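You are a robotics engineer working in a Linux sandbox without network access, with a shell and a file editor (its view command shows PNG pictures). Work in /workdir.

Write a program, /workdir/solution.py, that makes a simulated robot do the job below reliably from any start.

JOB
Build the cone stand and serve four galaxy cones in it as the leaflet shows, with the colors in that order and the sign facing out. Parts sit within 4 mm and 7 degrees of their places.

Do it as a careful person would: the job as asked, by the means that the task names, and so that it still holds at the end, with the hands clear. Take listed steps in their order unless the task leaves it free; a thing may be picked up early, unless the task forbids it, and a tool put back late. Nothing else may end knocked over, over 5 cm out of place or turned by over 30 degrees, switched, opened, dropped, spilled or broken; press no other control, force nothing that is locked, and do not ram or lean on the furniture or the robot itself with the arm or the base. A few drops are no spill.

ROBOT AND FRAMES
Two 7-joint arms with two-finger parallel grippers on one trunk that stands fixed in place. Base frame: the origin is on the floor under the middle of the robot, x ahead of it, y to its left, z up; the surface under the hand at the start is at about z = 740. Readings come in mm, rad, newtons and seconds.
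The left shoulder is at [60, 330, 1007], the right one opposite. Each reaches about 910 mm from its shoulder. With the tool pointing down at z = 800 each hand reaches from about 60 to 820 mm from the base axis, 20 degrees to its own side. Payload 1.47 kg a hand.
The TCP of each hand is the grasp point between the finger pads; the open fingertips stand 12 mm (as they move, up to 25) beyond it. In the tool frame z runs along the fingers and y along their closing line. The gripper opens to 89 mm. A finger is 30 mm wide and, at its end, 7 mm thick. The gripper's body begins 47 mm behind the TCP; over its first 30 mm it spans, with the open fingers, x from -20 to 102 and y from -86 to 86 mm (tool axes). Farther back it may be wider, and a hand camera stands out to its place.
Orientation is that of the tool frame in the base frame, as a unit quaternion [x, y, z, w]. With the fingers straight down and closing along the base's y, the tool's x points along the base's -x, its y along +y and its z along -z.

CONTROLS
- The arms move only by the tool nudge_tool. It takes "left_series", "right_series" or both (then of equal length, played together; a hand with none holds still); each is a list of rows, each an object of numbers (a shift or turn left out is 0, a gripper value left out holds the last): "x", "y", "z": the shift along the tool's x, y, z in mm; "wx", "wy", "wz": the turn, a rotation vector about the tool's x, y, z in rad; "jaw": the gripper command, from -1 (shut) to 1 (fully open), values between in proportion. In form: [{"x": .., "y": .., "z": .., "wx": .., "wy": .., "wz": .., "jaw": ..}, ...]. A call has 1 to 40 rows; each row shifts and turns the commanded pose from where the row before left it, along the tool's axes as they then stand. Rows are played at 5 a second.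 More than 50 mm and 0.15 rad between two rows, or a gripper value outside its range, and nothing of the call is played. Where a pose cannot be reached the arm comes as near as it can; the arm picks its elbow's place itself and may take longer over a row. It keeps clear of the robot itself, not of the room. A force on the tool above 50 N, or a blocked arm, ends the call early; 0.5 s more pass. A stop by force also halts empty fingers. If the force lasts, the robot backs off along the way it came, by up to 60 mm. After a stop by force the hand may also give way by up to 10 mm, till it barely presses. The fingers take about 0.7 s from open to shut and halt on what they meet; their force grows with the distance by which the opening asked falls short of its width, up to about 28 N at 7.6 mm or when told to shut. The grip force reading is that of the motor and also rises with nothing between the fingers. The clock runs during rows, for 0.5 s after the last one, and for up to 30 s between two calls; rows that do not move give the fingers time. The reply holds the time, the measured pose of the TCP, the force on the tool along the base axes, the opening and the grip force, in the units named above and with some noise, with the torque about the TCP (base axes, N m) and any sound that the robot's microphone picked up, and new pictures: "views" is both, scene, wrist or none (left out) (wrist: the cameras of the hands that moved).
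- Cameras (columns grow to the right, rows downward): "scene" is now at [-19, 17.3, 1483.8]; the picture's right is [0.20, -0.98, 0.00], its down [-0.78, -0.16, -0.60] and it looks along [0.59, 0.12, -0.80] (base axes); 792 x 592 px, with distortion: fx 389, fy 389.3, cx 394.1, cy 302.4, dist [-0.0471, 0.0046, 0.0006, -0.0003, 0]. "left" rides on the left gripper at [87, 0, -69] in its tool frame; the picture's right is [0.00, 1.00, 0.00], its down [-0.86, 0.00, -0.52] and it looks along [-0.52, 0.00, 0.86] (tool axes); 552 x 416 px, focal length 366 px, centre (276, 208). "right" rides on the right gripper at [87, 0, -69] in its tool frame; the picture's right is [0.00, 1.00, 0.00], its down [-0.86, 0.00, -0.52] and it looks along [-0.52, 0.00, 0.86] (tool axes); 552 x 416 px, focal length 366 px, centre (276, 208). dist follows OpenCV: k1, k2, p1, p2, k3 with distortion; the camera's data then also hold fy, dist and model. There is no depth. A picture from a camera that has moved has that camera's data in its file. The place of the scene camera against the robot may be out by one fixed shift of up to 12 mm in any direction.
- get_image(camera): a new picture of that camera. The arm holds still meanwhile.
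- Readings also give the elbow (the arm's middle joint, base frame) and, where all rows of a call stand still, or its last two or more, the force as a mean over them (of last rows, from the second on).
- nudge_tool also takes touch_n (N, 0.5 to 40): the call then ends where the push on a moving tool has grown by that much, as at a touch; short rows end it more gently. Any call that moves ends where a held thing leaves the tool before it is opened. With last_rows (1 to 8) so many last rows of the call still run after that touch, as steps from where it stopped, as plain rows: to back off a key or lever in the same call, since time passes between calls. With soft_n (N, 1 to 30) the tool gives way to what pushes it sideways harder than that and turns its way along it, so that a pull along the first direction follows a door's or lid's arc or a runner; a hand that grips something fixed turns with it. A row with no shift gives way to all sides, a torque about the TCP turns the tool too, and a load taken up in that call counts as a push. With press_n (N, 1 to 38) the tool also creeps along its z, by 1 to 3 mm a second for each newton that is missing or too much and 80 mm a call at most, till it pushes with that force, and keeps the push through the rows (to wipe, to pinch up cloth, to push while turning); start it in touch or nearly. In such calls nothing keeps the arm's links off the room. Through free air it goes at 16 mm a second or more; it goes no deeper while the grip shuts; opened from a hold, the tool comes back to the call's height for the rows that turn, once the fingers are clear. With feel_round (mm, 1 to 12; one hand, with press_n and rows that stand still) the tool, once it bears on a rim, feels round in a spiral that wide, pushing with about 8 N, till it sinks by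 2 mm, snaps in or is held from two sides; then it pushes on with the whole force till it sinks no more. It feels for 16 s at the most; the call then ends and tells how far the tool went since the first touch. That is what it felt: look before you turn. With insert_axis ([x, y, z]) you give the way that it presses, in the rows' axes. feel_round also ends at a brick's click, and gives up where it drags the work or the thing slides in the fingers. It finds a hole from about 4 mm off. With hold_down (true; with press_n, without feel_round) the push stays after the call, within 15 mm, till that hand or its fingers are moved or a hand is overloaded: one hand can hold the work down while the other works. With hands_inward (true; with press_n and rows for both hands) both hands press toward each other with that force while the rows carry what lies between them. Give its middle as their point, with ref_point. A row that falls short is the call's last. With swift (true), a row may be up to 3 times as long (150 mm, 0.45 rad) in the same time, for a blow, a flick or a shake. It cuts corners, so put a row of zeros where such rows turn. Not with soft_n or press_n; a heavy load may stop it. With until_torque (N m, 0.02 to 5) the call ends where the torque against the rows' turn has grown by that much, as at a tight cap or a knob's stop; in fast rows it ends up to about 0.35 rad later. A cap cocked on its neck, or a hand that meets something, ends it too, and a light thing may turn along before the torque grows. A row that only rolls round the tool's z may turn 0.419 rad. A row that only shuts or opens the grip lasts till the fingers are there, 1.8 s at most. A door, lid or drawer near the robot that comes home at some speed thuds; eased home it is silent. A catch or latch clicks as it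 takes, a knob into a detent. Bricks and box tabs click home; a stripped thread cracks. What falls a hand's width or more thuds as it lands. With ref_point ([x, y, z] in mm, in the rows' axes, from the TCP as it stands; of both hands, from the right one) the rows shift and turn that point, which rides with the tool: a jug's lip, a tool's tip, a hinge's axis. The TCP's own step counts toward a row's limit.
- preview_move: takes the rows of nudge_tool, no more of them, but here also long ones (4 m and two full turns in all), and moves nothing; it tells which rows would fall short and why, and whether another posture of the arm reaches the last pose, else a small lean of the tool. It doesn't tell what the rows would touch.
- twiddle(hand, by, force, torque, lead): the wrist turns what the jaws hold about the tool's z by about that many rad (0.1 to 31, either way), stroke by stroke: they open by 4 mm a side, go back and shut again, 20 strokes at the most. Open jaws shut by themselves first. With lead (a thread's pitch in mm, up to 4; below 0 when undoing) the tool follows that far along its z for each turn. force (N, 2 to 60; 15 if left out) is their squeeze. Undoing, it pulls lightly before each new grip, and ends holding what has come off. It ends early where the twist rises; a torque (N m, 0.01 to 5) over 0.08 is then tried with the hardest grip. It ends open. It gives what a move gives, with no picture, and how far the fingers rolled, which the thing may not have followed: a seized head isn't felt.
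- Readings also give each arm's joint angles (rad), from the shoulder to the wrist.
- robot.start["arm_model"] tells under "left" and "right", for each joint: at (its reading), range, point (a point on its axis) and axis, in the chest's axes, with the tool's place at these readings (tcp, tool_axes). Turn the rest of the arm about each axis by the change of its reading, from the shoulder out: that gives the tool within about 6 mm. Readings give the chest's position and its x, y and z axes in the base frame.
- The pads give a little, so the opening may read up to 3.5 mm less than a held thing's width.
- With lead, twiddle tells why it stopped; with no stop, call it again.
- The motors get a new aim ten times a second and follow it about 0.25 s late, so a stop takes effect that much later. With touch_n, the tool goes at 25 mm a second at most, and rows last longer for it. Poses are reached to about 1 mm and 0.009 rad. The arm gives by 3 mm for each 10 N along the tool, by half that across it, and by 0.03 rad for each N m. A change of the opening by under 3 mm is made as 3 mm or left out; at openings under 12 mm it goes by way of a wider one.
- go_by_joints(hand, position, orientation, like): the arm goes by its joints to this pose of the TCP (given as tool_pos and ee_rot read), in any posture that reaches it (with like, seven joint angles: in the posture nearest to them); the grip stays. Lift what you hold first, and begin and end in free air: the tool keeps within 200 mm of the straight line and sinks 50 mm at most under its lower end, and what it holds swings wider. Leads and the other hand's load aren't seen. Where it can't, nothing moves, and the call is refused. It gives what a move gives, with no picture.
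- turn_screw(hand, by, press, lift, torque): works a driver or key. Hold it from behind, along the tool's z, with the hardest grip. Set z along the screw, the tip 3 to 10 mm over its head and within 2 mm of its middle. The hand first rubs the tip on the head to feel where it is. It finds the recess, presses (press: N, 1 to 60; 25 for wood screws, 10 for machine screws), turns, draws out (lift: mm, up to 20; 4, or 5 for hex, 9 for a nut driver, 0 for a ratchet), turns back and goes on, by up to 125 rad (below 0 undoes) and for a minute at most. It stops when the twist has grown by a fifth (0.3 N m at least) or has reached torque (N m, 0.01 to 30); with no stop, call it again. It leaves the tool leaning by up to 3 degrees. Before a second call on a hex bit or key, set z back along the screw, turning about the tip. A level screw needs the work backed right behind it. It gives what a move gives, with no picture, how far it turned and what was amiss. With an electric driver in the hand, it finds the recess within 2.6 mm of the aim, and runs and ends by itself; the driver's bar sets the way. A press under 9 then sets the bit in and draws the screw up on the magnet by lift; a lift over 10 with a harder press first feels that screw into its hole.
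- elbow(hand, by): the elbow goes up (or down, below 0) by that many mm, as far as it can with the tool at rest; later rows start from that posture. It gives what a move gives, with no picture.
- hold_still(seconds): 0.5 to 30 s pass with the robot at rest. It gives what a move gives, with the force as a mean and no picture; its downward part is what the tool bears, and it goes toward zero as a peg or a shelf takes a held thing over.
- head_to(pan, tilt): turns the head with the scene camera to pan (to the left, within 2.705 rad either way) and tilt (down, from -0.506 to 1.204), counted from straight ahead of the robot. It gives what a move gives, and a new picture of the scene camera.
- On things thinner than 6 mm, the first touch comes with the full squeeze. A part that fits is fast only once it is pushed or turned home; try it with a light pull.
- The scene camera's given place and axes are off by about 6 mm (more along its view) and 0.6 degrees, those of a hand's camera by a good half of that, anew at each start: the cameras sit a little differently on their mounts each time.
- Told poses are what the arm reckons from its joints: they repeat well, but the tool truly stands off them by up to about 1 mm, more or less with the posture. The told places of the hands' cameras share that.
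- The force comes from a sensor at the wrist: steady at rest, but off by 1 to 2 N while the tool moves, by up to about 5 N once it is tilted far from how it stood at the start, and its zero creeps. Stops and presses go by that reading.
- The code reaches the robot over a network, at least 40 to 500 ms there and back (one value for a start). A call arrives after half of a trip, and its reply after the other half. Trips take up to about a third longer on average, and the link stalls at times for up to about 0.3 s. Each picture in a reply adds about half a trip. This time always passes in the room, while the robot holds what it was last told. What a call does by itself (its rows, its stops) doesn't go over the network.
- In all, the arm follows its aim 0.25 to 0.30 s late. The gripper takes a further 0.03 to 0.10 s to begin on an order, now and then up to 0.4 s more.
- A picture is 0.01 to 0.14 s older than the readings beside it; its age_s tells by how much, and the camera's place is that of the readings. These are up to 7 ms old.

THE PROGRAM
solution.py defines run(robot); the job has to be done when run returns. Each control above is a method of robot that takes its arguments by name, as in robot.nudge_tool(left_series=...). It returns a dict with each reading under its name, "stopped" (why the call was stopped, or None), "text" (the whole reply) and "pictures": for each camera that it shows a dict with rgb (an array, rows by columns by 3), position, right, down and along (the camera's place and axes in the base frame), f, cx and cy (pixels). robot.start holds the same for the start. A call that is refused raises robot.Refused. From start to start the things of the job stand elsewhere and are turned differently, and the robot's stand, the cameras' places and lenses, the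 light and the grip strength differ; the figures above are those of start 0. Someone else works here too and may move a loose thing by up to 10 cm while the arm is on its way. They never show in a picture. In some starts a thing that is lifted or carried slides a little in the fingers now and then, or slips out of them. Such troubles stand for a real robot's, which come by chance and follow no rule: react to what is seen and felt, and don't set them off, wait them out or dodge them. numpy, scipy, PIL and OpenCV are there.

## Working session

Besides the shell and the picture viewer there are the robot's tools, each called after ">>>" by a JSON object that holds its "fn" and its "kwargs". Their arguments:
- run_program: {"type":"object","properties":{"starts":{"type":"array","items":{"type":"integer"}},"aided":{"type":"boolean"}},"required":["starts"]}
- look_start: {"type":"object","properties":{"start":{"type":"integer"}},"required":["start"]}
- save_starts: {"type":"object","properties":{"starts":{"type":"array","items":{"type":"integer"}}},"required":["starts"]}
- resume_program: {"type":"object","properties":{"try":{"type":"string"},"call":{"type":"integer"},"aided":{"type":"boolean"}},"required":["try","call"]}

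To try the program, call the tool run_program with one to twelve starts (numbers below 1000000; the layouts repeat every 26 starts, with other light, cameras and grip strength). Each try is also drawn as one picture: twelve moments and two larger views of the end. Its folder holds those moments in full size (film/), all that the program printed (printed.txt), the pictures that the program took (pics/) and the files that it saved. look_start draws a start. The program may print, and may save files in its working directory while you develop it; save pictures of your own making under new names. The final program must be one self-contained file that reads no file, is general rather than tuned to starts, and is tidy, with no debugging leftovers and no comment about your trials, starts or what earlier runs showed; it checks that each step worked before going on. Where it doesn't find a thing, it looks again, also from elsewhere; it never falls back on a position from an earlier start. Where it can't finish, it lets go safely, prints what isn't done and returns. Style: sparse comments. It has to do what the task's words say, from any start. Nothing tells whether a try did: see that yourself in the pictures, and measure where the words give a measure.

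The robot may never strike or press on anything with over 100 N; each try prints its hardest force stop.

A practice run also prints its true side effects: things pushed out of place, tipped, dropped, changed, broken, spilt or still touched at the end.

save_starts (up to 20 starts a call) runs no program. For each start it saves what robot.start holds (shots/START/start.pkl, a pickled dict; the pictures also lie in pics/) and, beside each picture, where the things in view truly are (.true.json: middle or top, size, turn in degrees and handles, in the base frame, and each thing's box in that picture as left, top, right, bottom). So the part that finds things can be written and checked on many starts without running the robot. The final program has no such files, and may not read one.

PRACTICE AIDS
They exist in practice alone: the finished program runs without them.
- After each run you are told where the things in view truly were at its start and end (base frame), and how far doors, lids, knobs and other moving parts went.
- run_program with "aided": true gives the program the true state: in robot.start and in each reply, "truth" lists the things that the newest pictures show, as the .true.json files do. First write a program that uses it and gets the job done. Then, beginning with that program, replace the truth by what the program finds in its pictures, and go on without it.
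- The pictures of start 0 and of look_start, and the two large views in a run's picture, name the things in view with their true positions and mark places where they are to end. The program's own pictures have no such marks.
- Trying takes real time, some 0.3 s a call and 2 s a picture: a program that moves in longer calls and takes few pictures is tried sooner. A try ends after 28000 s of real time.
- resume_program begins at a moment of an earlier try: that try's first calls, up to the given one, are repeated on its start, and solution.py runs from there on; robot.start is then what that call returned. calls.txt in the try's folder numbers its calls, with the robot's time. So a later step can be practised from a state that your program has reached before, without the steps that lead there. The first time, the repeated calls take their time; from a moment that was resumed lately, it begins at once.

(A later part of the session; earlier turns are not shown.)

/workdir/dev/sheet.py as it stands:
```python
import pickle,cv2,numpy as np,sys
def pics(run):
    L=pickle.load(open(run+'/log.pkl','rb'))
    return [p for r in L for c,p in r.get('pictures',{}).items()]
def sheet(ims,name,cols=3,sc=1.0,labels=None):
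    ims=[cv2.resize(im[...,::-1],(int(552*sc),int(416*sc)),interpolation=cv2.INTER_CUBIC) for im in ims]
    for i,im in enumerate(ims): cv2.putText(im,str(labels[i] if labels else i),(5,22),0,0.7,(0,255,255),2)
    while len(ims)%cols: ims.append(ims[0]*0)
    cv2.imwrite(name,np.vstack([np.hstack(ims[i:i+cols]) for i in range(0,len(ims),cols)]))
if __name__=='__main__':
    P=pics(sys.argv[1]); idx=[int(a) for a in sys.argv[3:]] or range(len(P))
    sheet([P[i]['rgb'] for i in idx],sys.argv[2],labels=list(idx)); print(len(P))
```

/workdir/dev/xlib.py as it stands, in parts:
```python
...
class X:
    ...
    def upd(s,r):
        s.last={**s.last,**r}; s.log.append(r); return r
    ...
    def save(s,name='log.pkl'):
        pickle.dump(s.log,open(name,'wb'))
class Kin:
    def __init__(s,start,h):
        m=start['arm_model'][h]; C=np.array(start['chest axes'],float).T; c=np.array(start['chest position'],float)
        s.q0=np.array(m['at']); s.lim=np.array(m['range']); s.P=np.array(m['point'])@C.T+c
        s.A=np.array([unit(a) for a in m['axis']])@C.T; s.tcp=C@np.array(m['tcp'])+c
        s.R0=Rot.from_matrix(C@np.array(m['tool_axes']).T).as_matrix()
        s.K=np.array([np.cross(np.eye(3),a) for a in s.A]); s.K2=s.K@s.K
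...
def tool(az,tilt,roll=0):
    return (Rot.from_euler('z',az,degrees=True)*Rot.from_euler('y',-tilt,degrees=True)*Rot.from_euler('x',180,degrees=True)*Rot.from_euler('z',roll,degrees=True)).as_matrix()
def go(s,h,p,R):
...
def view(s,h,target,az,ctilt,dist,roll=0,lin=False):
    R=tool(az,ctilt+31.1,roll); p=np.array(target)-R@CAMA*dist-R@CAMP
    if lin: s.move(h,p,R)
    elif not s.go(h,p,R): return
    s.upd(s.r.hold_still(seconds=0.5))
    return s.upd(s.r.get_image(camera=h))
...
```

View /workdir/view/a.png

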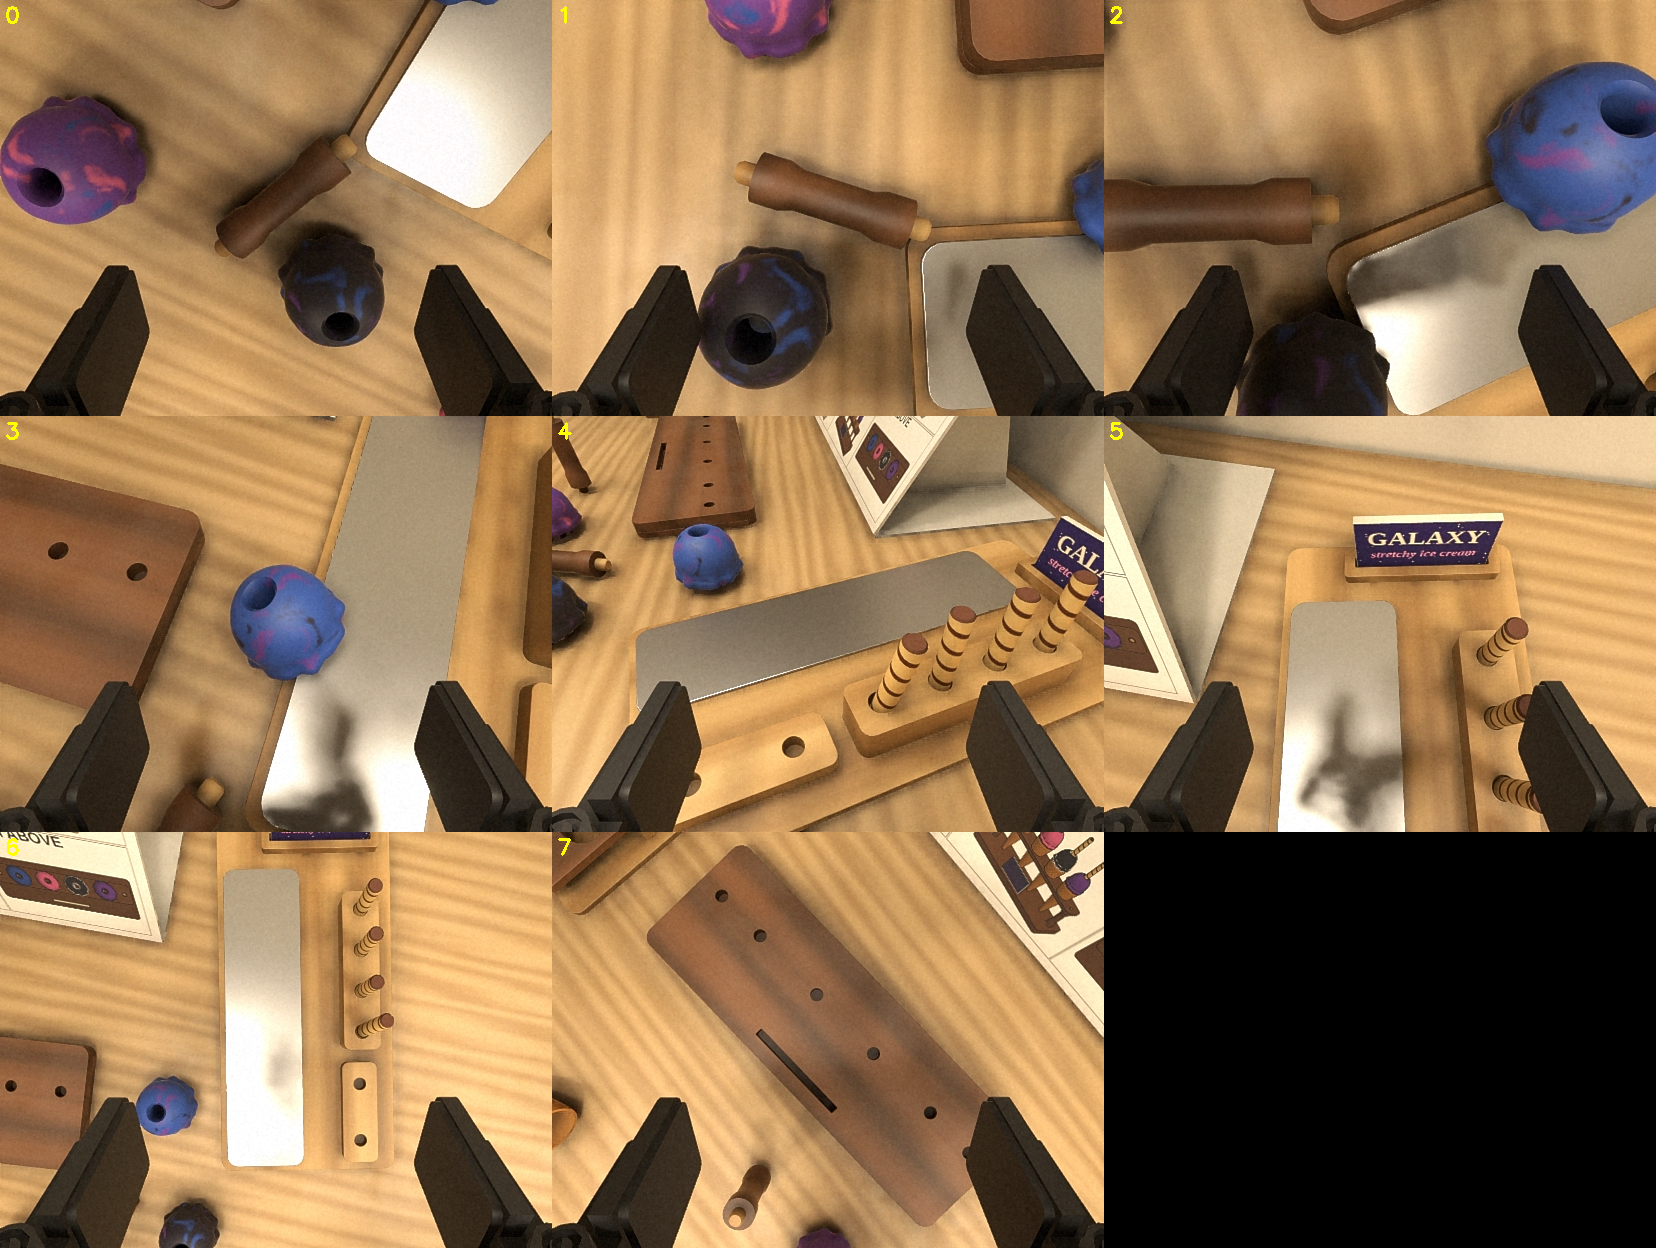

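View /workdir/view/b.png

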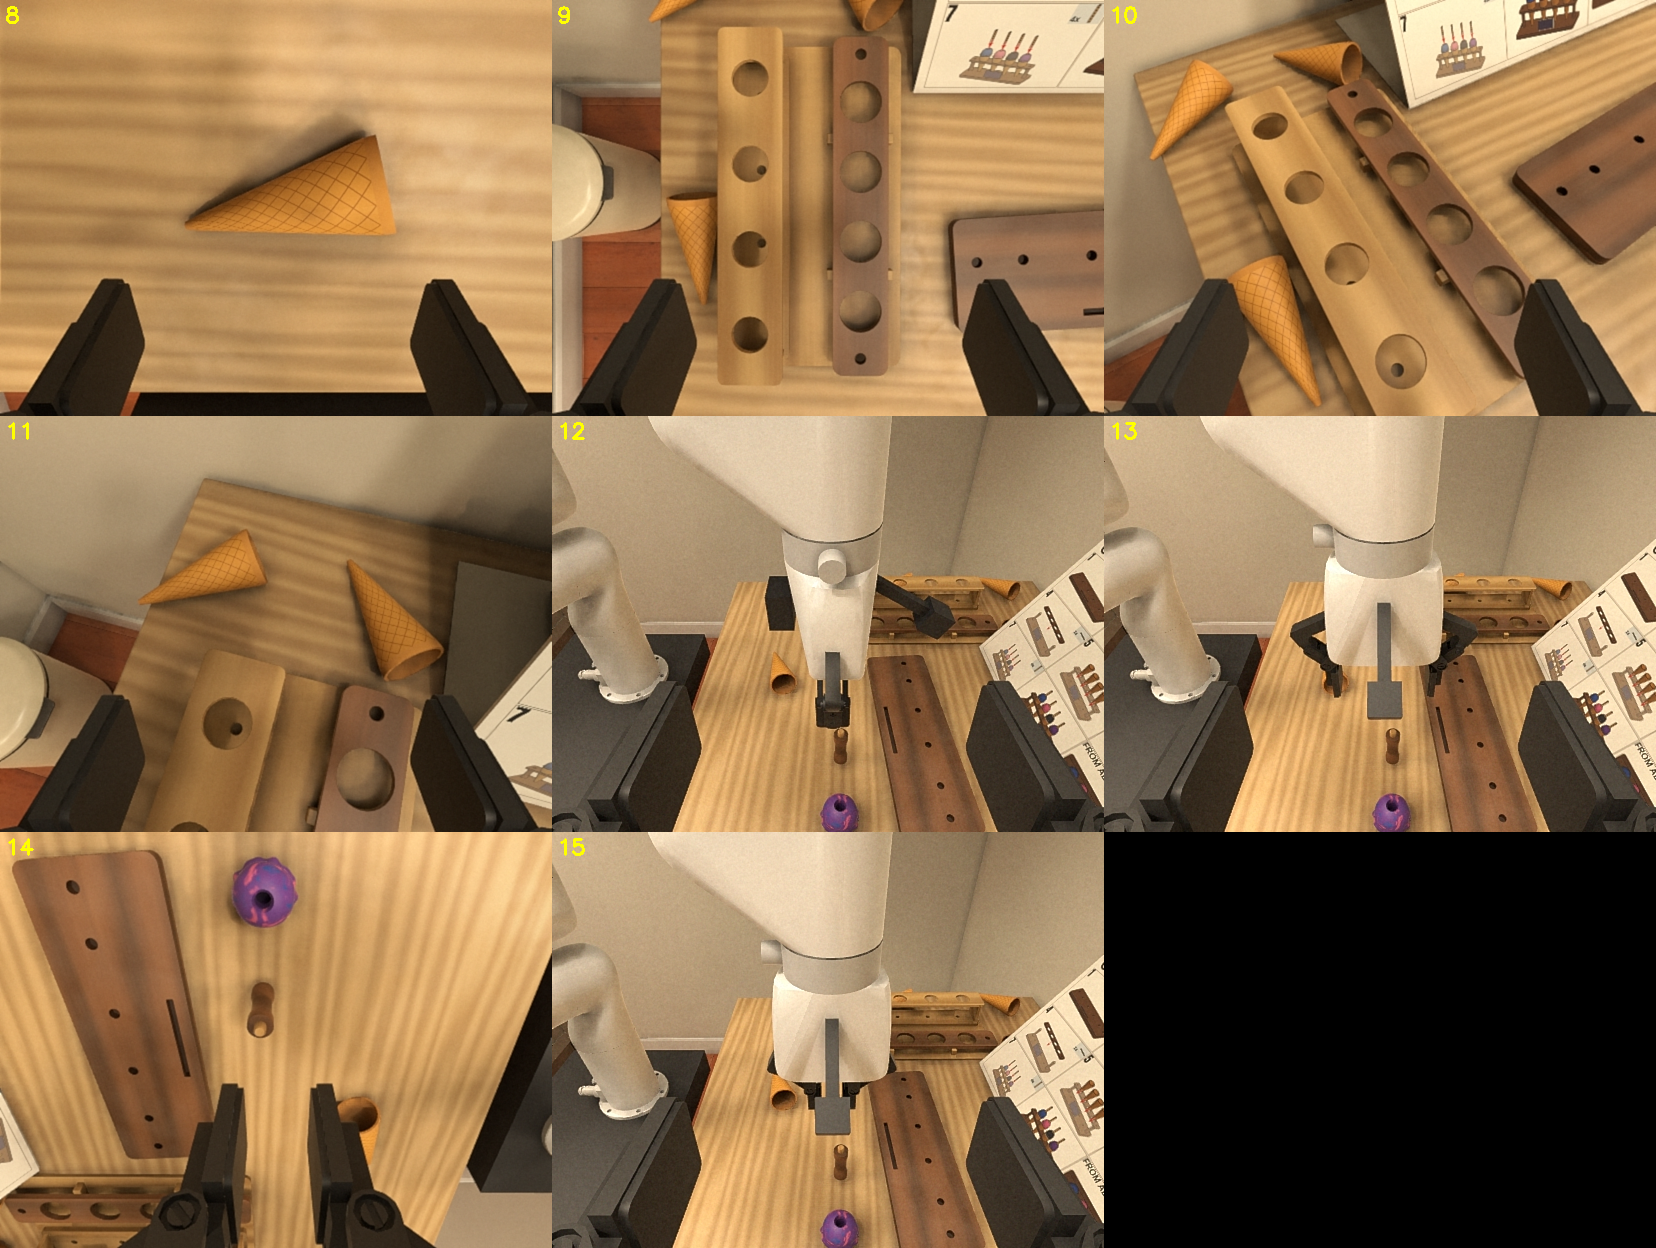

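```bash
cd /workdir; cat > dev/ortho.py <<'E'
import numpy as np, cv2, sys
sys.path.insert(0,'dev')
from sheet import pics
def proj(p,X):
    d=np.asarray(X,float)-p['position']; z=d@p['along']; x=d@p['right']/z; y=d@p['down']/z
    if 'dist' in p:
        k1,k2,p1,p2,k3=p['dist']; r=x*x+y*y; g=1+r*(k1+r*(k2+r*k3))
        x,y=x*g+2*p1*x*y+p2*(r+2*x*x),y*g+p1*(r+2*y*y)+2*p2*x*y
    return np.stack([x*p['f']+p['cx'],y*p.get('fy',p['f'])+p['cy']],-1)
def ortho(p,o,u,v,ur,vr,s=4,grid=10):
    u=np.array(u,float);v=np.array(v,float)
    a=np.arange(ur[0],ur[1],1/s); b=np.arange(vr[1],vr[0],-1/s)
    X=np.array(o)+a[None,:,None]*u+b[:,None,None]*v
    m=proj(p,X).astype(np.float32)-0.5
    im=cv2.remap(p['rgb'][...,::-1],m[...,0],m[...,1],cv2.INTER_CUBIC)
    ov=im.copy()
    for g in range(int(np.ceil(ur[0]/grid))*grid,ur[1],grid):
        x=int(round((g-ur[0])*s)); cv2.line(ov,(x,0),(x,len(b)),(255,255,0),1)
        if g%(2*grid)==0: cv2.putText(im,str(g),(x+2,12),0,0.4,(255,255,255),1); cv2.putText(ov,str(g),(x+2,12),0,0.4,(255,255,255),1)
    for g in range(int(np.ceil(vr[0]/grid))*grid,vr[1],grid):
        y=int(round((vr[1]-g)*s)); cv2.line(ov,(0,y),(len(a),y),(255,255,0),1)
        if g%(2*grid)==0: cv2.putText(im,str(g),(2,y-2),0,0.4,(255,255,255),1); cv2.putText(ov,str(g),(2,y-2),0,0.4,(255,255,255),1)
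    return cv2.addWeighted(im,0.7,ov,0.3,0)
def stack(ims):
    w=max(i.shape[1] for i in ims)
    return np.vstack([np.pad(i,((0,4),(0,w-i.shape[1]),(0,0))) for i in ims])
def dirs(yaw):
    a=np.radians(yaw); return [np.cos(a),np.sin(a),0],[-np.sin(a),np.cos(a),0]
E
python3 - <<'E'
import sys; sys.path.insert(0,'dev')
from ortho import *
A=pics('runs/004_start1'); B=pics('runs/006_start17')
ims=[ortho(A[4],[545,71,758],*dirs(2),(-180,180),(-65,65),4),
ortho(A[3],[623,481,768],*dirs(-2),(-180,180),(-40,40),4),
ortho(B[1],[488,-23,751],*dirs(-59),(-55,55),(-20,20),10,5),
ortho(B[8],[345,349,754],*dirs(102),(-75,75),(-35,35),7,5)]
cv2.imwrite('view/a.png',stack(ims))
E
```

```text
(no output)
```

View /workdir/view/a.png

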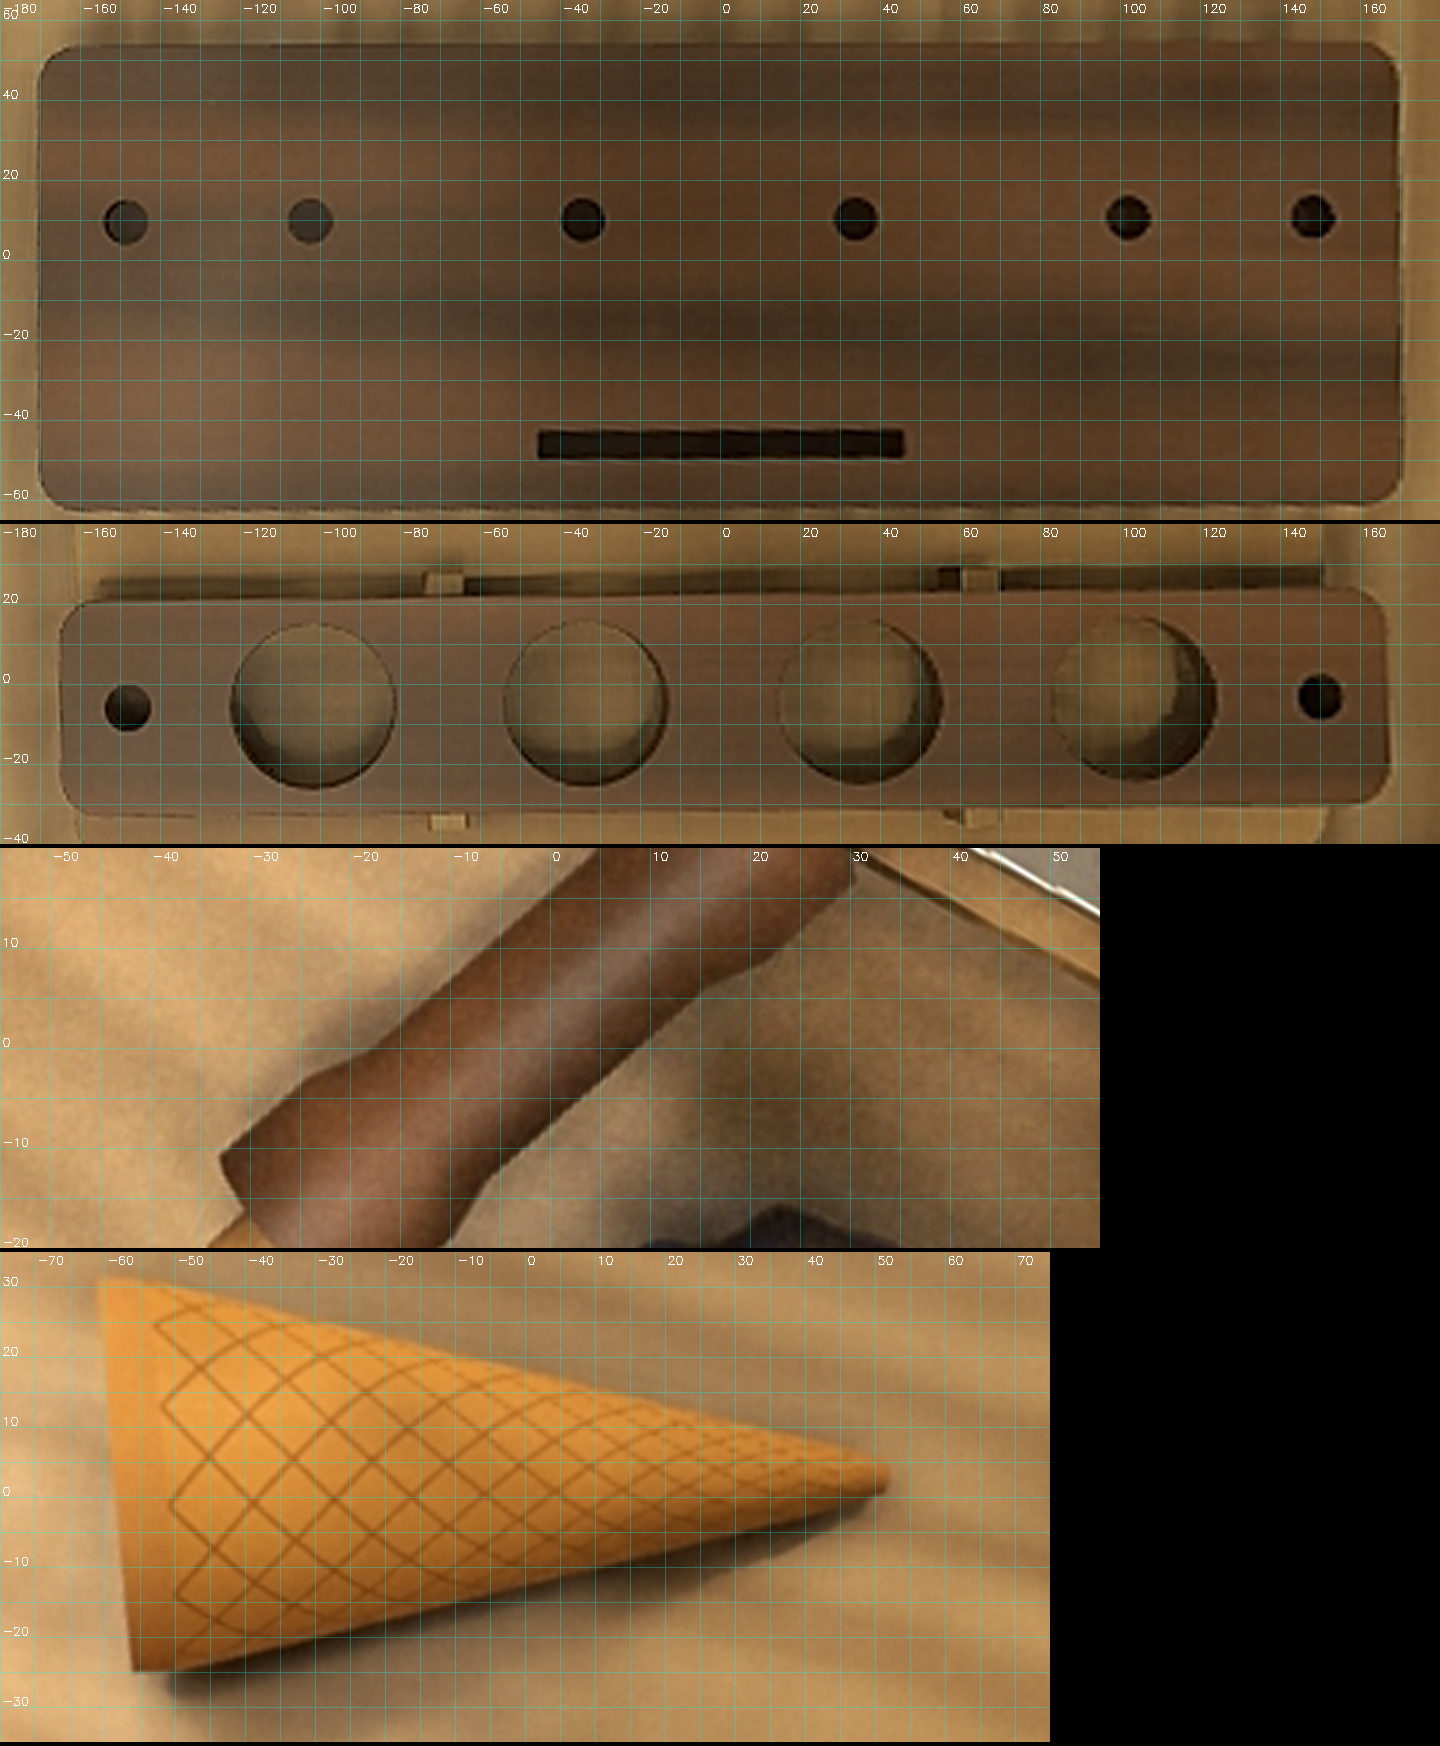

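```bash
cd /workdir
cat dev/xlib.py > solution.py; cat >> solution.py <<'E'
def run(robot):
    x=X(robot)
    b=[t for t in robot.start['truth'] if 'base' in t['name']][0]['centre']; b=[b[0],b[1],758]
    x.go('left',[330,560,1100],tool(40,0))
    x.go('right',[330,-500,1100],tool(-30,0))
    x.upd(robot.get_image(camera='scene'))
    for c in [(430,420),(560,640),(800,540),(660,250)]:
        x.view('left',[c[0],c[1],740],0,0,440)
    for az,ct in [(-15,-10),(-95,-15),(65,-20)]:
        x.view('left',b,az,ct,370)
    x.go('left',[330,560,1100],tool(40,0))
    for c in [(430,-150),(780,-220),(620,0)]:
        x.view('right',[c[0],c[1],740],15,0,440)
    for az,ct in [(40,-10),(120,-15),(-40,-20)]:
        x.view('right',b,az,ct,370)
    x.save()
E
```

```text
(no output)
```

>>> {"fn": "run_program", "kwargs": {"starts": [0,2,3], "aided": true}}

```text
start 0: the program ran to its end; ended at 60 s after 43 calls; force stops 0; side effects: none; picture: runs/007_start0/film.png
truly, at the start (base frame, mm): cone stand base middle [510.0, 30.0, 749.0], turned 19.0 degrees; galaxy sign middle [797.0, -215.0, 772.0], turned -90.0 degrees; stand pillar middle [591.0, -194.0, 791.0], turned 63.0 degrees; stand pillar middle [399.0, -235.0, 782.0], turned 17.0 degrees; holed rail middle [624.0, 402.0, 764.0], turned -3.0 degrees; waffle cone middle [474.0, 281.0, 754.0], turned -79.0 degrees; blue ice cream ball middle [505.0, -295.0, 766.0], turned -135.0 degrees; wafer roll middle [616.0, -248.0, 783.0], turned -90.0 degrees; waffle cone middle [408.0, 513.0, 754.0], turned 51.0 degrees; pink ice cream ball middle [469.0, -156.0, 765.0], turned 16.0 degrees; wafer roll middle [652.0, -248.0, 783.0], turned -90.0 degrees; waffle cone middle [871.0, 409.0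, 754.0], turned -155.0 degrees; black ice cream ball middle [736.0, -160.0, 771.0], turned 50.0 degrees; wafer roll middle [688.0, -248.0, 783.0], turned -90.0 degrees; waffle cone middle [560.0, 187.0, 754.0], turned 95.0 degrees; purple ice cream ball middle [912.0, -196.0, 762.0], turned 155.0 degrees
truly, at the end (base frame, mm): cone stand base middle [510.0, 30.0, 749.0], turned 19.0 degrees; galaxy sign middle [797.0, -215.0, 772.0], turned -90.0 degrees; stand pillar middle [591.0, -194.0, 791.0], turned 63.0 degrees; stand pillar middle [399.0, -235.0, 782.0], turned 17.0 degrees; holed rail middle [624.0, 402.0, 764.0], turned -3.0 degrees; waffle cone middle [474.0, 281.0, 754.0], turned -79.0 degrees; blue ice cream ball middle [505.0, -295.0, 766.0], turned -135.0 degrees; wafer roll middle [616.0, -248.0, 783.0], turned -90.0 degrees; waffle cone middle [408.0, 513.0, 754.0], turned 51.0 degrees; pink ice cream ball middle [469.0, -156.0, 765.0], turned 16.0 degrees; wafer roll middle [652.0, -248.0, 783.0], turned -90.0 degrees; waffle cone middle [871.0, 409.0, 754.0], turned -155.0 degrees; black ice cream ball middle [736.0, -160.0, 771.0], turned 50.0 degrees; wafer roll middle [688.0, -248.0, 783.0], turned -90.0 degrees; waffle cone middle [560.0, 187.0, 754.0], turned 95.0 degrees; purple ice cream ball middle [912.0, -196.0, 762.0], turned 155.0 degrees
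-0.2 -0.3] None 7.8
go left [ 391.  420. 1076.] ikerr 0.0 [-0.32 -0.89 -0.04  2.63  0.19  0.9  -0.43] [-0.31 -0.89 -0.04  2.62  0.18  0.9  -0.42] err [ 0.1  0.6 -0.3] fk [-0.4 -0.4 -0.1] None 9.6
go left [ 521.  640. 1076.] ikerr 0.0 [-0.7  -0.05 -0.    1.95  0.45  0.86 -0.93] [-0.65 -0.06 -0.05  1.96  0.45  0.86 -0.93] err [-0.4 -1.   0. ] fk [-0.9  0.9  0.4] None 13.4
go left [ 761.  540. 1076.] ikerr 0.0 [-0.33  0.53  0.    1.2   0.22  0.9  -0.43] [-0.36  0.53  0.03  1.2   0.19  0.9  -0.42] err [-0.1  1.4  0.3] fk [-0.6  0.6  0.2] None 17.1
go left [ 621.  250. 1076.] ikerr 0.0 [ 0.16 -0.08  0.    2.03 -0.14  0.66  0.25] [ 0.05 -0.08  0.11  2.03 -0.13  0.66  0.24] err [0.2 0.6 0.3] fk [-0.1 -0.3  0.3] None 20.9
go left [ 518.   28. 1027.] ikerr 0.0 [ 0.62 -0.01  0.    2.   -0.18  0.81  0.46] [ 0.27 -0.01  0.35  2.   -0.18  0.82  0.47] err [ 0.1  0.1 -0.1] fk [-0.   0.3 -0.3] None 23.4
go left [ 5.070e+02 -1.000e+00  1.025e+03] ikerr 0.0 [ 0.54  0.16 -0.    1.72  0.28  1.14 -1.22] [ 0.48  0.16  0.06  1.72  0.26  1.14 -1.21] err [0.5 0.1 0.3] fk [0.8 0.8 0.9] None 27.3
go left [ 533.   80. 1021.] ikerr 0.0 [ 0.57  0.21  0.    1.63 -0.2   1.33  1.75] [ 0.63  0.21 -0.07  1.63 -0.18  1.33  1.74] err [-0.4  0.3 -0.1] fk [-0.3 -0.4  0.2] None 33.5
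go left [ 330  560 1100] ikerr 0.0 [-0.7  -0.41  0.    2.06 -0.    1.49 -0.01] [-0.71 -0.41 -0.    2.06  0.    1.49 -0.01] err [-1.   0.1  0.2] fk [-0.4  0.3 -0. ] None 37.5
go right [ 393. -160. 1076.] ikerr 0.0 [ 0.51 -0.77  0.02  2.57 -0.17  0.82  0.35] [ 0.51 -0.77  0.02  2.57 -0.17  0.83  0.36] err [-0.2  0.3  0.1] fk [0.1 0.  0.6] None 39.6
go right [ 743. -230. 1076.] ikerr 0.0 [ 0.13  0.34  0.    1.5   0.1   0.76 -0.19] [ 0.17  0.34 -0.05  1.5   0.12  0.77 -0.2 ] err [0.1 0.1 0.9] fk [-0.4  0.5 -0.3] None 43.7
go right [ 583.  -10. 1076.] ikerr 0.0 [ 0.59  0.08  0.    1.83 -0.26  0.73  0.48] [ 0.56  0.09  0.04  1.83 -0.26  0.73  0.48] err [ 0.5 -0.2  0.3] fk [ 0.2  0.1 -0.2] None 47.2
go right [ 516.   35. 1027.] ikerr 0.0 [ 0.67  0.09 -0.    1.88  0.01  0.8  -0.03] [ 0.56  0.09  0.12  1.89 -0.01  0.79 -0.02] err [-0.1 -0.2  0. ] fk [-0.9  0.7 -0.6] None 49.9
go right [ 494.   57. 1025.] ikerr 0.0 [ 0.62  0.33 -0.    1.48  0.29  1.32 -1.55] [ 0.58  0.33  0.04  1.48  0.28  1.31 -1.53] err [ 0.5 -0.3  0.3] fk [-0.9  1.  -0.5] None 53.6
go right [ 552.   -5. 1021.] ikerr 0.0 [ 0.66  0.35 -0.    1.45 -0.2   1.3   1.4 ] [ 0.66  0.35 -0.01  1.45 -0.19  1.3   1.4 ] err [ 0.4 -0.7  0. ] fk [-0.1  0.1 -0.7] None 59.0

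start 2: the program ran to its end; ended at 50 s after 39 calls; force stops 0; side effects: none; picture: runs/007_start2/film.png
truly, at the start (base frame, mm): cone stand base middle [544.0, 174.0, 749.0], turned 172.0 degrees; galaxy sign middle [797.0, -165.0, 772.0], turned -90.0 degrees; stand pillar middle [538.0, -259.0, 782.0], turned -51.0 degrees; stand pillar middle [602.0, -161.0, 788.0], turned 34.0 degrees; holed rail middle [651.0, 421.0, 764.0], turned 0.0 degrees; waffle cone middle [697.0, 595.0, 760.0], turned 172.0 degrees; blue ice cream ball middle [619.0, 30.0, 762.0], turned 84.0 degrees; wafer roll middle [616.0, -198.0, 783.0], turned -90.0 degrees; waffle cone middle [553.0, 602.0, 754.0], turned 126.0 degrees; pink ice cream ball middle [490.0, 41.0, 762.0], turned -1.0 degrees; wafer roll middle [652.0, -198.0, 783.0], turned -90.0 degrees; waffle cone middle [506.0, 344.0, 754.0], turned -92.0 degrees; black ice cream ball middle [676.0, -81.0, 771.0], turned 136.0 degrees; wafer roll middle [688.0, -198.0, 783.0], turned -90.0 degrees; waffle cone middle [802.0, 596.0, 754.0], turned 121.0 degrees; purple ice cream ball middle [676.0, -257.0, 762.0], turned 83.0 degrees
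truly, at the end (base frame, mm): cone stand base middle [544.0, 174.0, 749.0], turned 172.0 degrees; galaxy sign middle [797.0, -165.0, 772.0], turned -90.0 degrees; stand pillar middle [538.0, -259.0, 782.0], turned -51.0 degrees; stand pillar middle [602.0, -161.0, 788.0], turned 34.0 degrees; holed rail middle [651.0, 421.0, 764.0], turned 0.0 degrees; waffle cone middle [697.0, 595.0, 760.0], turned 172.0 degrees; blue ice cream ball middle [619.0, 30.0, 762.0], turned 84.0 degrees; wafer roll middle [616.0, -198.0, 783.0], turned -90.0 degrees; waffle cone middle [553.0, 602.0, 754.0], turned 126.0 degrees; pink ice cream ball middle [490.0, 41.0, 762.0], turned -1.0 degrees; wafer roll middle [652.0, -198.0, 783.0], turned -90.0 degrees; waffle cone middle [506.0, 344.0, 754.0], turned -92.0 degrees; black ice cream ball middle [676.0, -81.0, 771.0], turned 136.0 degrees; wafer roll middle [688.0, -198.0, 783.0], turned -90.0 degrees; waffle cone middle [802.0, 596.0, 754.0], turned 121.0 degrees; purple ice cream ball middle [676.0, -257.0, 762.0], turned 83.0 degrees
.15 -0.    1.52 -0.04] err [-0.4 -0.3 -0.6] fk [ 0.2 -0.2  0.5] None 7.6
go left [ 391.  420. 1076.] ikerr 0.0 [-0.32 -0.89 -0.04  2.63  0.19  0.9  -0.43] [-0.31 -0.89 -0.04  2.62  0.18  0.9  -0.42] err [ 0.  -0.  -0.1] fk [-0.1  0.5  0.1] None 9.3
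go left [ 521.  640. 1076.] ikerr 0.0 [-0.7  -0.05 -0.    1.96  0.45  0.86 -0.93] [-0.65 -0.05 -0.04  1.95  0.45  0.86 -0.93] err [ 0.1  0.  -0.5] fk [0.3 0.1 0.7] None 12.6
go left [ 761.  540. 1076.] ikerr 0.0 [-0.33  0.53  0.    1.21  0.22  0.9  -0.43] [-0.36  0.53  0.04  1.21  0.19  0.9  -0.42] err [ 0.  -0.2 -0.6] fk [-0.   0.2  0.5] None 15.7
go left [ 621.  250. 1076.] ikerr 0.0 [ 0.16 -0.08  0.    2.03 -0.14  0.66  0.25] [ 0.04 -0.08  0.12  2.02 -0.12  0.66  0.24] err [ 0.7  1.4 -0.1] fk [-0.1 -0.1  0.5] None 19.7
go left [ 552.  172. 1027.] ikerr 0.0 [ 0.32 -0.13  0.    2.14 -0.03  0.77  0.07] [ 0.33 -0.13 -0.01  2.14 -0.03  0.76  0.08] err [-0.7 -0.2 -0.3] fk [0.8 0.2 1.1] None 22.1
go left [ 541.  143. 1025.] ikerr 0.0 [ 0.26  0.08 -0.    1.81  0.3   1.22 -1.5 ] [ 0.32  0.08 -0.06  1.81  0.3   1.22 -1.5 ] err [ 0.4  0.1 -0.5] fk [0.1 0.7 0.1] None 26.0
go left [ 567.  224. 1021.] ikerr 0.0 [ 0.29  0.11  0.    1.77 -0.2   1.24  1.49] [ 0.3   0.11 -0.01  1.78 -0.2   1.24  1.48] err [ 0.2  0.3 -0.2] fk [-0.3  0.4  0.2] None 32.6
go left [ 330  560 1100] ikerr 0.0 [-0.7  -0.41  0.    2.06 -0.    1.49 -0.01] [-0.71 -0.41  0.    2.06  0.    1.49 -0.01] err [-0.2  0.  -0.1] fk [-0.3  0.6 -0.2] None 36.5
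go right [ 393. -160. 1076.] ikerr 0.0 [ 0.51 -0.77  0.02  2.57 -0.17  0.82  0.35] [ 0.51 -0.77  0.03  2.57 -0.17  0.82  0.36] err [-0.5  0.2  0.1] fk [0.3 0.2 0.1] None 38.7
go right [ 743. -230. 1076.] ikerr 0.0 [ 0.13  0.34  0.    1.5   0.1   0.76 -0.19] [ 0.16  0.34 -0.04  1.5   0.12  0.77 -0.2 ] err [ 0.1  0.2 -0.2] fk [ 0.   0.7 -0.6] None 42.1
go right [ 583.  -10. 1076.] ikerr 0.0 [ 0.59  0.08  0.    1.83 -0.26  0.73  0.48] [ 0.55  0.09  0.05  1.83 -0.26  0.73  0.49] err [ 1.  -0.4  0. ] fk [-0.3  0.6 -0.1] None 45.8
go right [ 550.  179. 1027.] ikerr 0.0 [ 0.82  0.54 -0.    1.25 -0.05  0.98  0.14] [ 0.8   0.55  0.02  1.25 -0.06  0.99  0.14] err [ 1.1 -1.   0.2] fk [-0.1 -0.  -0.6] None 48.7
refused right [ 528.24896368  201.28159518 1024.92089053] 13.075588033955135 [ 0.74  1.13  0.13  0.17  0.15  1.75 -1.27] it found no way there; nothing moved
refused right [ 585.86117747  138.87430142 1021.15958941] 23.64969922700292 [ 0.79  1.28 -0.14 -0.02 -0.05  1.91  1.42] it found no way there; nothing moved

start 3: the program ran to its end; ended at 59 s after 43 calls; force stops 0; side effects: none; picture: runs/007_start3/film.png
truly, at the start (base frame, mm): cone stand base middle [467.0, 157.0, 749.0], turned 153.0 degrees; galaxy sign middle [797.0, -115.0, 772.0], turned -90.0 degrees; stand pillar middle [702.0, -209.0, 782.0], turned 55.0 degrees; stand pillar middle [683.0, 153.0, 782.0], turned 85.0 degrees; holed rail middle [651.0, 471.0, 764.0], turned 0.0 degrees; waffle cone middle [581.0, 331.0, 754.0], turned 90.0 degrees; blue ice cream ball middle [645.0, -77.0, 771.0], turned -123.0 degrees; wafer roll middle [616.0, -148.0, 783.0], turned -90.0 degrees; waffle cone middle [378.0, 550.0, 754.0], turned -8.0 degrees; pink ice cream ball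 middle [345.0, -49.0, 762.0], turned 94.0 degrees; wafer roll middle [652.0, -148.0, 783.0], turned -90.0 degrees; waffle cone middle [880.0, 496.0, 754.0], turned 21.0 degrees; black ice cream ball middle [702.0, 56.0, 762.0], turned -72.0 degrees; wafer roll middle [688.0, -148.0, 783.0], turned -90.0 degrees; waffle cone middle [717.0, 646.0, 757.0], turned -145.0 degrees; purple ice cream ball middle [431.0, -128.0, 762.0], turned 60.0 degrees
truly, at the end (base frame, mm): cone stand base middle [467.0, 157.0, 749.0], turned 153.0 degrees; galaxy sign middle [797.0, -115.0, 772.0], turned -90.0 degrees; stand pillar middle [702.0, -209.0, 782.0], turned 55.0 degrees; stand pillar middle [683.0, 153.0, 782.0], turned 85.0 degrees; holed rail middle [651.0, 471.0, 764.0], turned 0.0 degrees; waffle cone middle [581.0, 331.0, 754.0], turned 90.0 degrees; blue ice cream ball middle [645.0, -77.0, 771.0], turned -123.0 degrees; wafer roll middle [616.0, -148.0, 783.0], turned -90.0 degrees; waffle cone middle [378.0, 550.0, 754.0], turned -8.0 degrees; pink ice cream ball middle [345.0, -49.0, 762.0], turned 94.0 degrees; wafer roll middle [652.0, -148.0, 783.0], turned -90.0 degrees; waffle cone middle [880.0, 496.0, 754.0], turned 21.0 degrees; black ice cream ball middle [702.0, 56.0, 762.0], turned -72.0 degrees; wafer roll middle [688.0, -148.0, 783.0], turned -90.0 degrees; waffle cone middle [717.0, 646.0, 757.0], turned -145.0 degrees; purple ice cream ball middle [431.0, -128.0, 762.0], turned 60.0 degrees
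fk [0.3 0.3 0.5] None 7.5
go left [ 391.  420. 1076.] ikerr 0.0 [-0.32 -0.89 -0.04  2.63  0.19  0.9  -0.43] [-0.31 -0.89 -0.04  2.63  0.18  0.9  -0.42] err [ 0.2 -0.2 -0.3] fk [ 0.1  0.1 -0.1] None 9.3
go left [ 521.  640. 1076.] ikerr 0.0 [-0.7  -0.05 -0.    1.96  0.45  0.86 -0.93] [-0.65 -0.05 -0.05  1.96  0.45  0.86 -0.94] err [-0.2 -0.6  0.1] fk [-0.9  0.6 -0.8] None 13.1
go left [ 761.  540. 1076.] ikerr 0.0 [-0.33  0.53  0.    1.21  0.22  0.9  -0.43] [-0.36  0.53  0.04  1.21  0.18  0.89 -0.4 ] err [-0.1 -1.5 -0.4] fk [-0.6  1.  -0.9] None 16.0
go left [ 621.  250. 1076.] ikerr 0.0 [ 0.16 -0.08  0.    2.03 -0.14  0.66  0.25] [ 0.04 -0.08  0.12  2.03 -0.12  0.66  0.24] err [-0.5 -0.3  0. ] fk [-0.2  0.7 -0. ] None 19.1
go left [ 475.  155. 1027.] ikerr 0.0 [ 0.42 -0.35  0.    2.35 -0.08  0.79  0.21] [ 0.4  -0.36  0.02  2.35 -0.07  0.78  0.2 ] err [ 0.2  0.2 -0.3] fk [-0.2  0.1 -0.1] None 22.4
go left [ 464.  126. 1025.] ikerr 0.0 [ 0.34 -0.15 -0.    2.07  0.3   1.16 -1.43] [ 0.35 -0.15 -0.01  2.08  0.3   1.16 -1.43] err [ 0.  -0.1 -0.5] fk [ 0.   1.  -0.6] None 26.3
go left [ 490.  207. 1021.] ikerr 0.0 [ 0.37 -0.12  0.    2.03 -0.21  1.23  1.58] [ 0.26 -0.12  0.11  2.03 -0.19  1.22  1.56] err [-0.2  0.1 -0.1] fk [-0.2  0.2 -0.4] None 31.8
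go left [ 330  560 1100] ikerr 0.0 [-0.7  -0.41 -0.    2.06  0.    1.49 -0.01] [-0.71 -0.41  0.    2.06  0.    1.49 -0.01] err [-0.7  0.1  0.3] fk [-0.   0.3 -0.1] None 35.8
go right [ 393. -160. 1076.] ikerr 0.0 [ 0.51 -0.77  0.02  2.57 -0.17  0.82  0.35] [ 0.51 -0.77  0.02  2.57 -0.17  0.82  0.36] err [-0.3  0.1 -0.2] fk [-0.1  0.1 -0.4] None 38.0
go right [ 743. -230. 1076.] ikerr 0.0 [ 0.13  0.34  0.    1.5   0.1   0.76 -0.19] [ 0.12  0.34  0.01  1.49  0.09  0.77 -0.18] err [-0.1  0.9  0.4] fk [ 0.2 -0.8  0.1] None 42.2
go right [ 583.  -10. 1076.] ikerr 0.0 [ 0.59  0.08  0.    1.83 -0.26  0.73  0.48] [ 0.5   0.09  0.09  1.83 -0.27  0.73  0.49] err [ 0.9 -0.9  0. ] fk [-0.   0.1 -0.1] None 45.9
go right [ 473.  162. 1027.] ikerr 0.0 [ 0.89  0.3  -0.    1.62 -0.09  0.87  0.24] [ 0.88  0.3   0.02  1.62 -0.11  0.87  0.25] err [0.2 0.1 0.1] fk [-0.4  0.1 -0.9] None 48.3
go right [ 451.  184. 1025.] ikerr 0.0 [ 0.83  0.55  0.    1.17  0.27  1.35 -1.32] [ 0.79  0.55  0.05  1.17  0.25  1.35 -1.31] err [ 0.7 -1.  -0.2] fk [0.6 0.  0.3] None 52.2
go right [ 509.  122. 1021.] ikerr 0.0 [ 0.86  0.61 -0.    1.05 -0.19  1.48  1.58] [ 0.87  0.61 -0.02  1.06 -0.18  1.48  1.57] err [-0.1  0.  -0.3] fk [ 0.3 -0.5  0.1] None 58.3
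```

```bash
cd /workdir; ls runs; python3 dev/sheet.py runs/*_start0 view/a.png 1 2 3 4 5 8 9 10 12
```

```text
002_start1
004_start1
006_start17
007_start0
007_start2
007_start3
14
```

View /workdir/view/a.png

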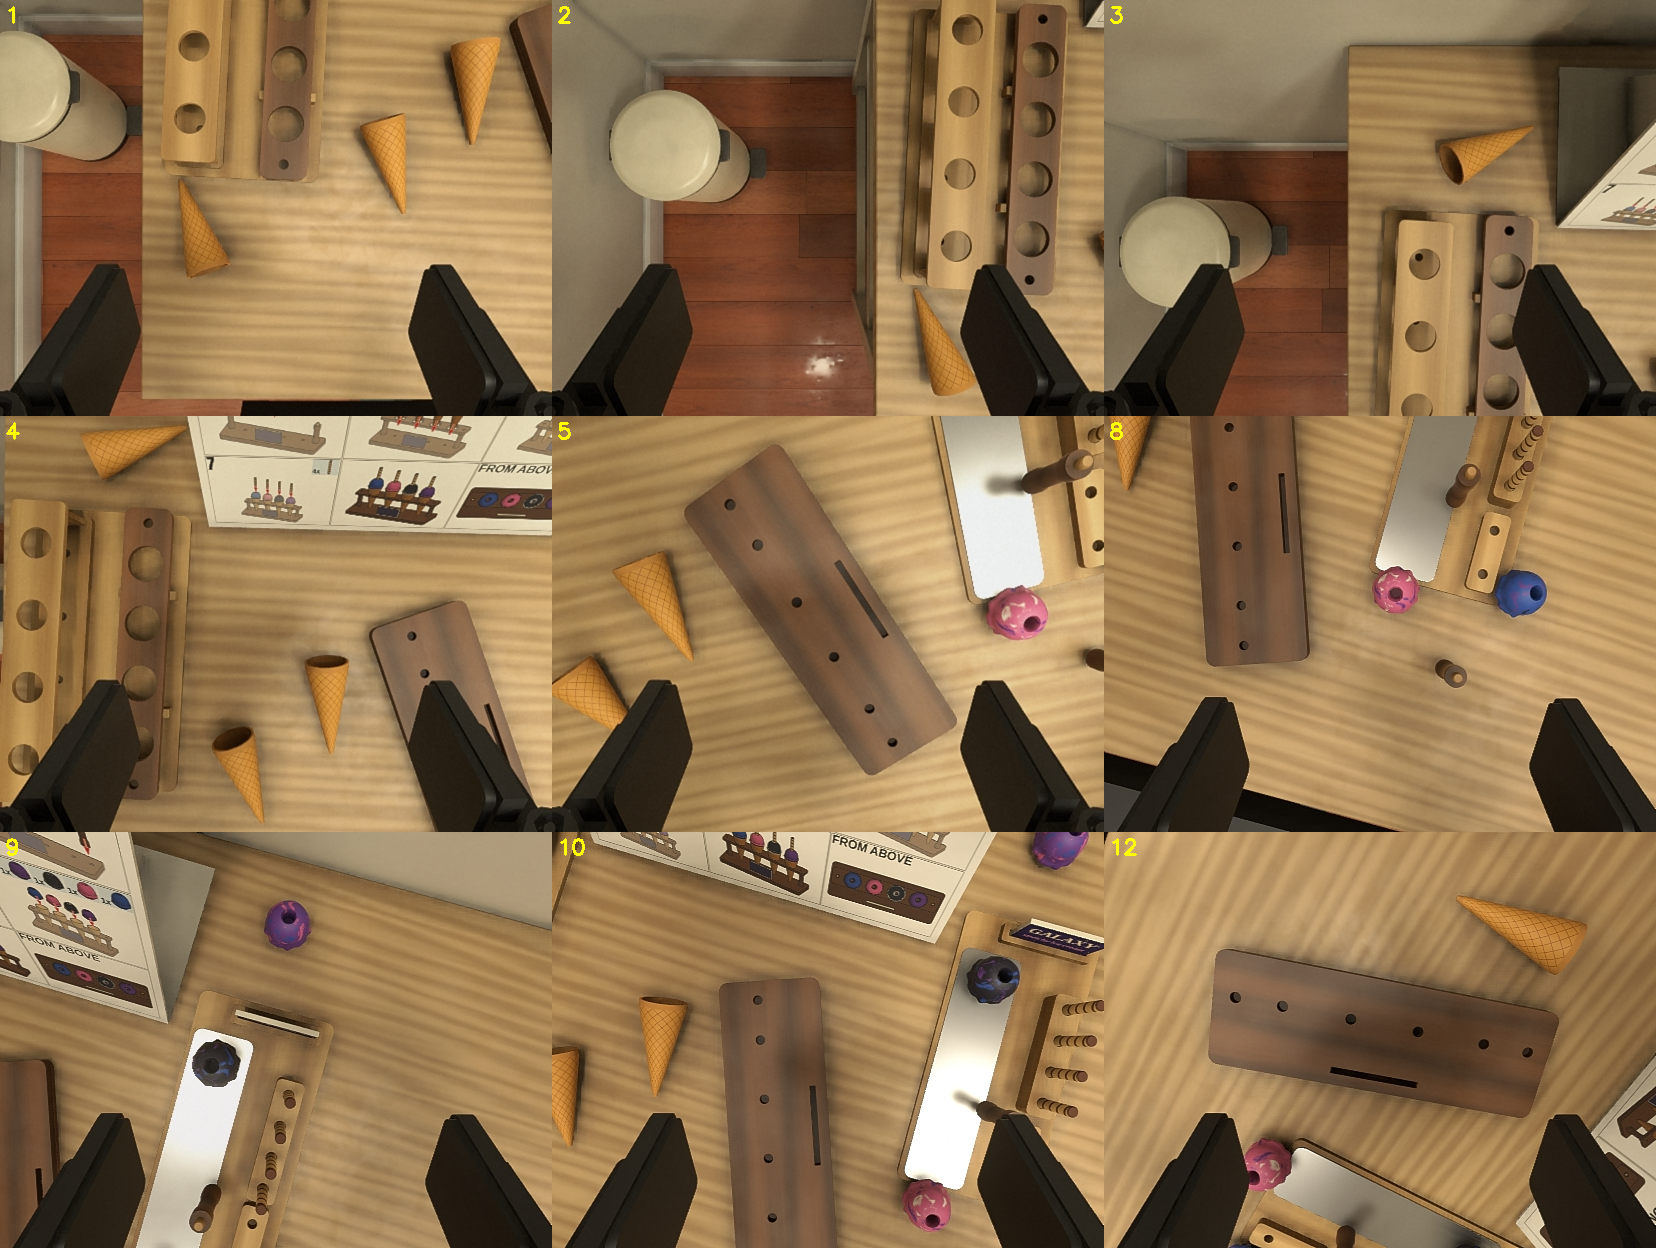

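```bash
cd /workdir; sed -i 's/^def run(robot):/def print(*a): pass\ndef run(robot):/' solution.py
```

```text
(no output)
```

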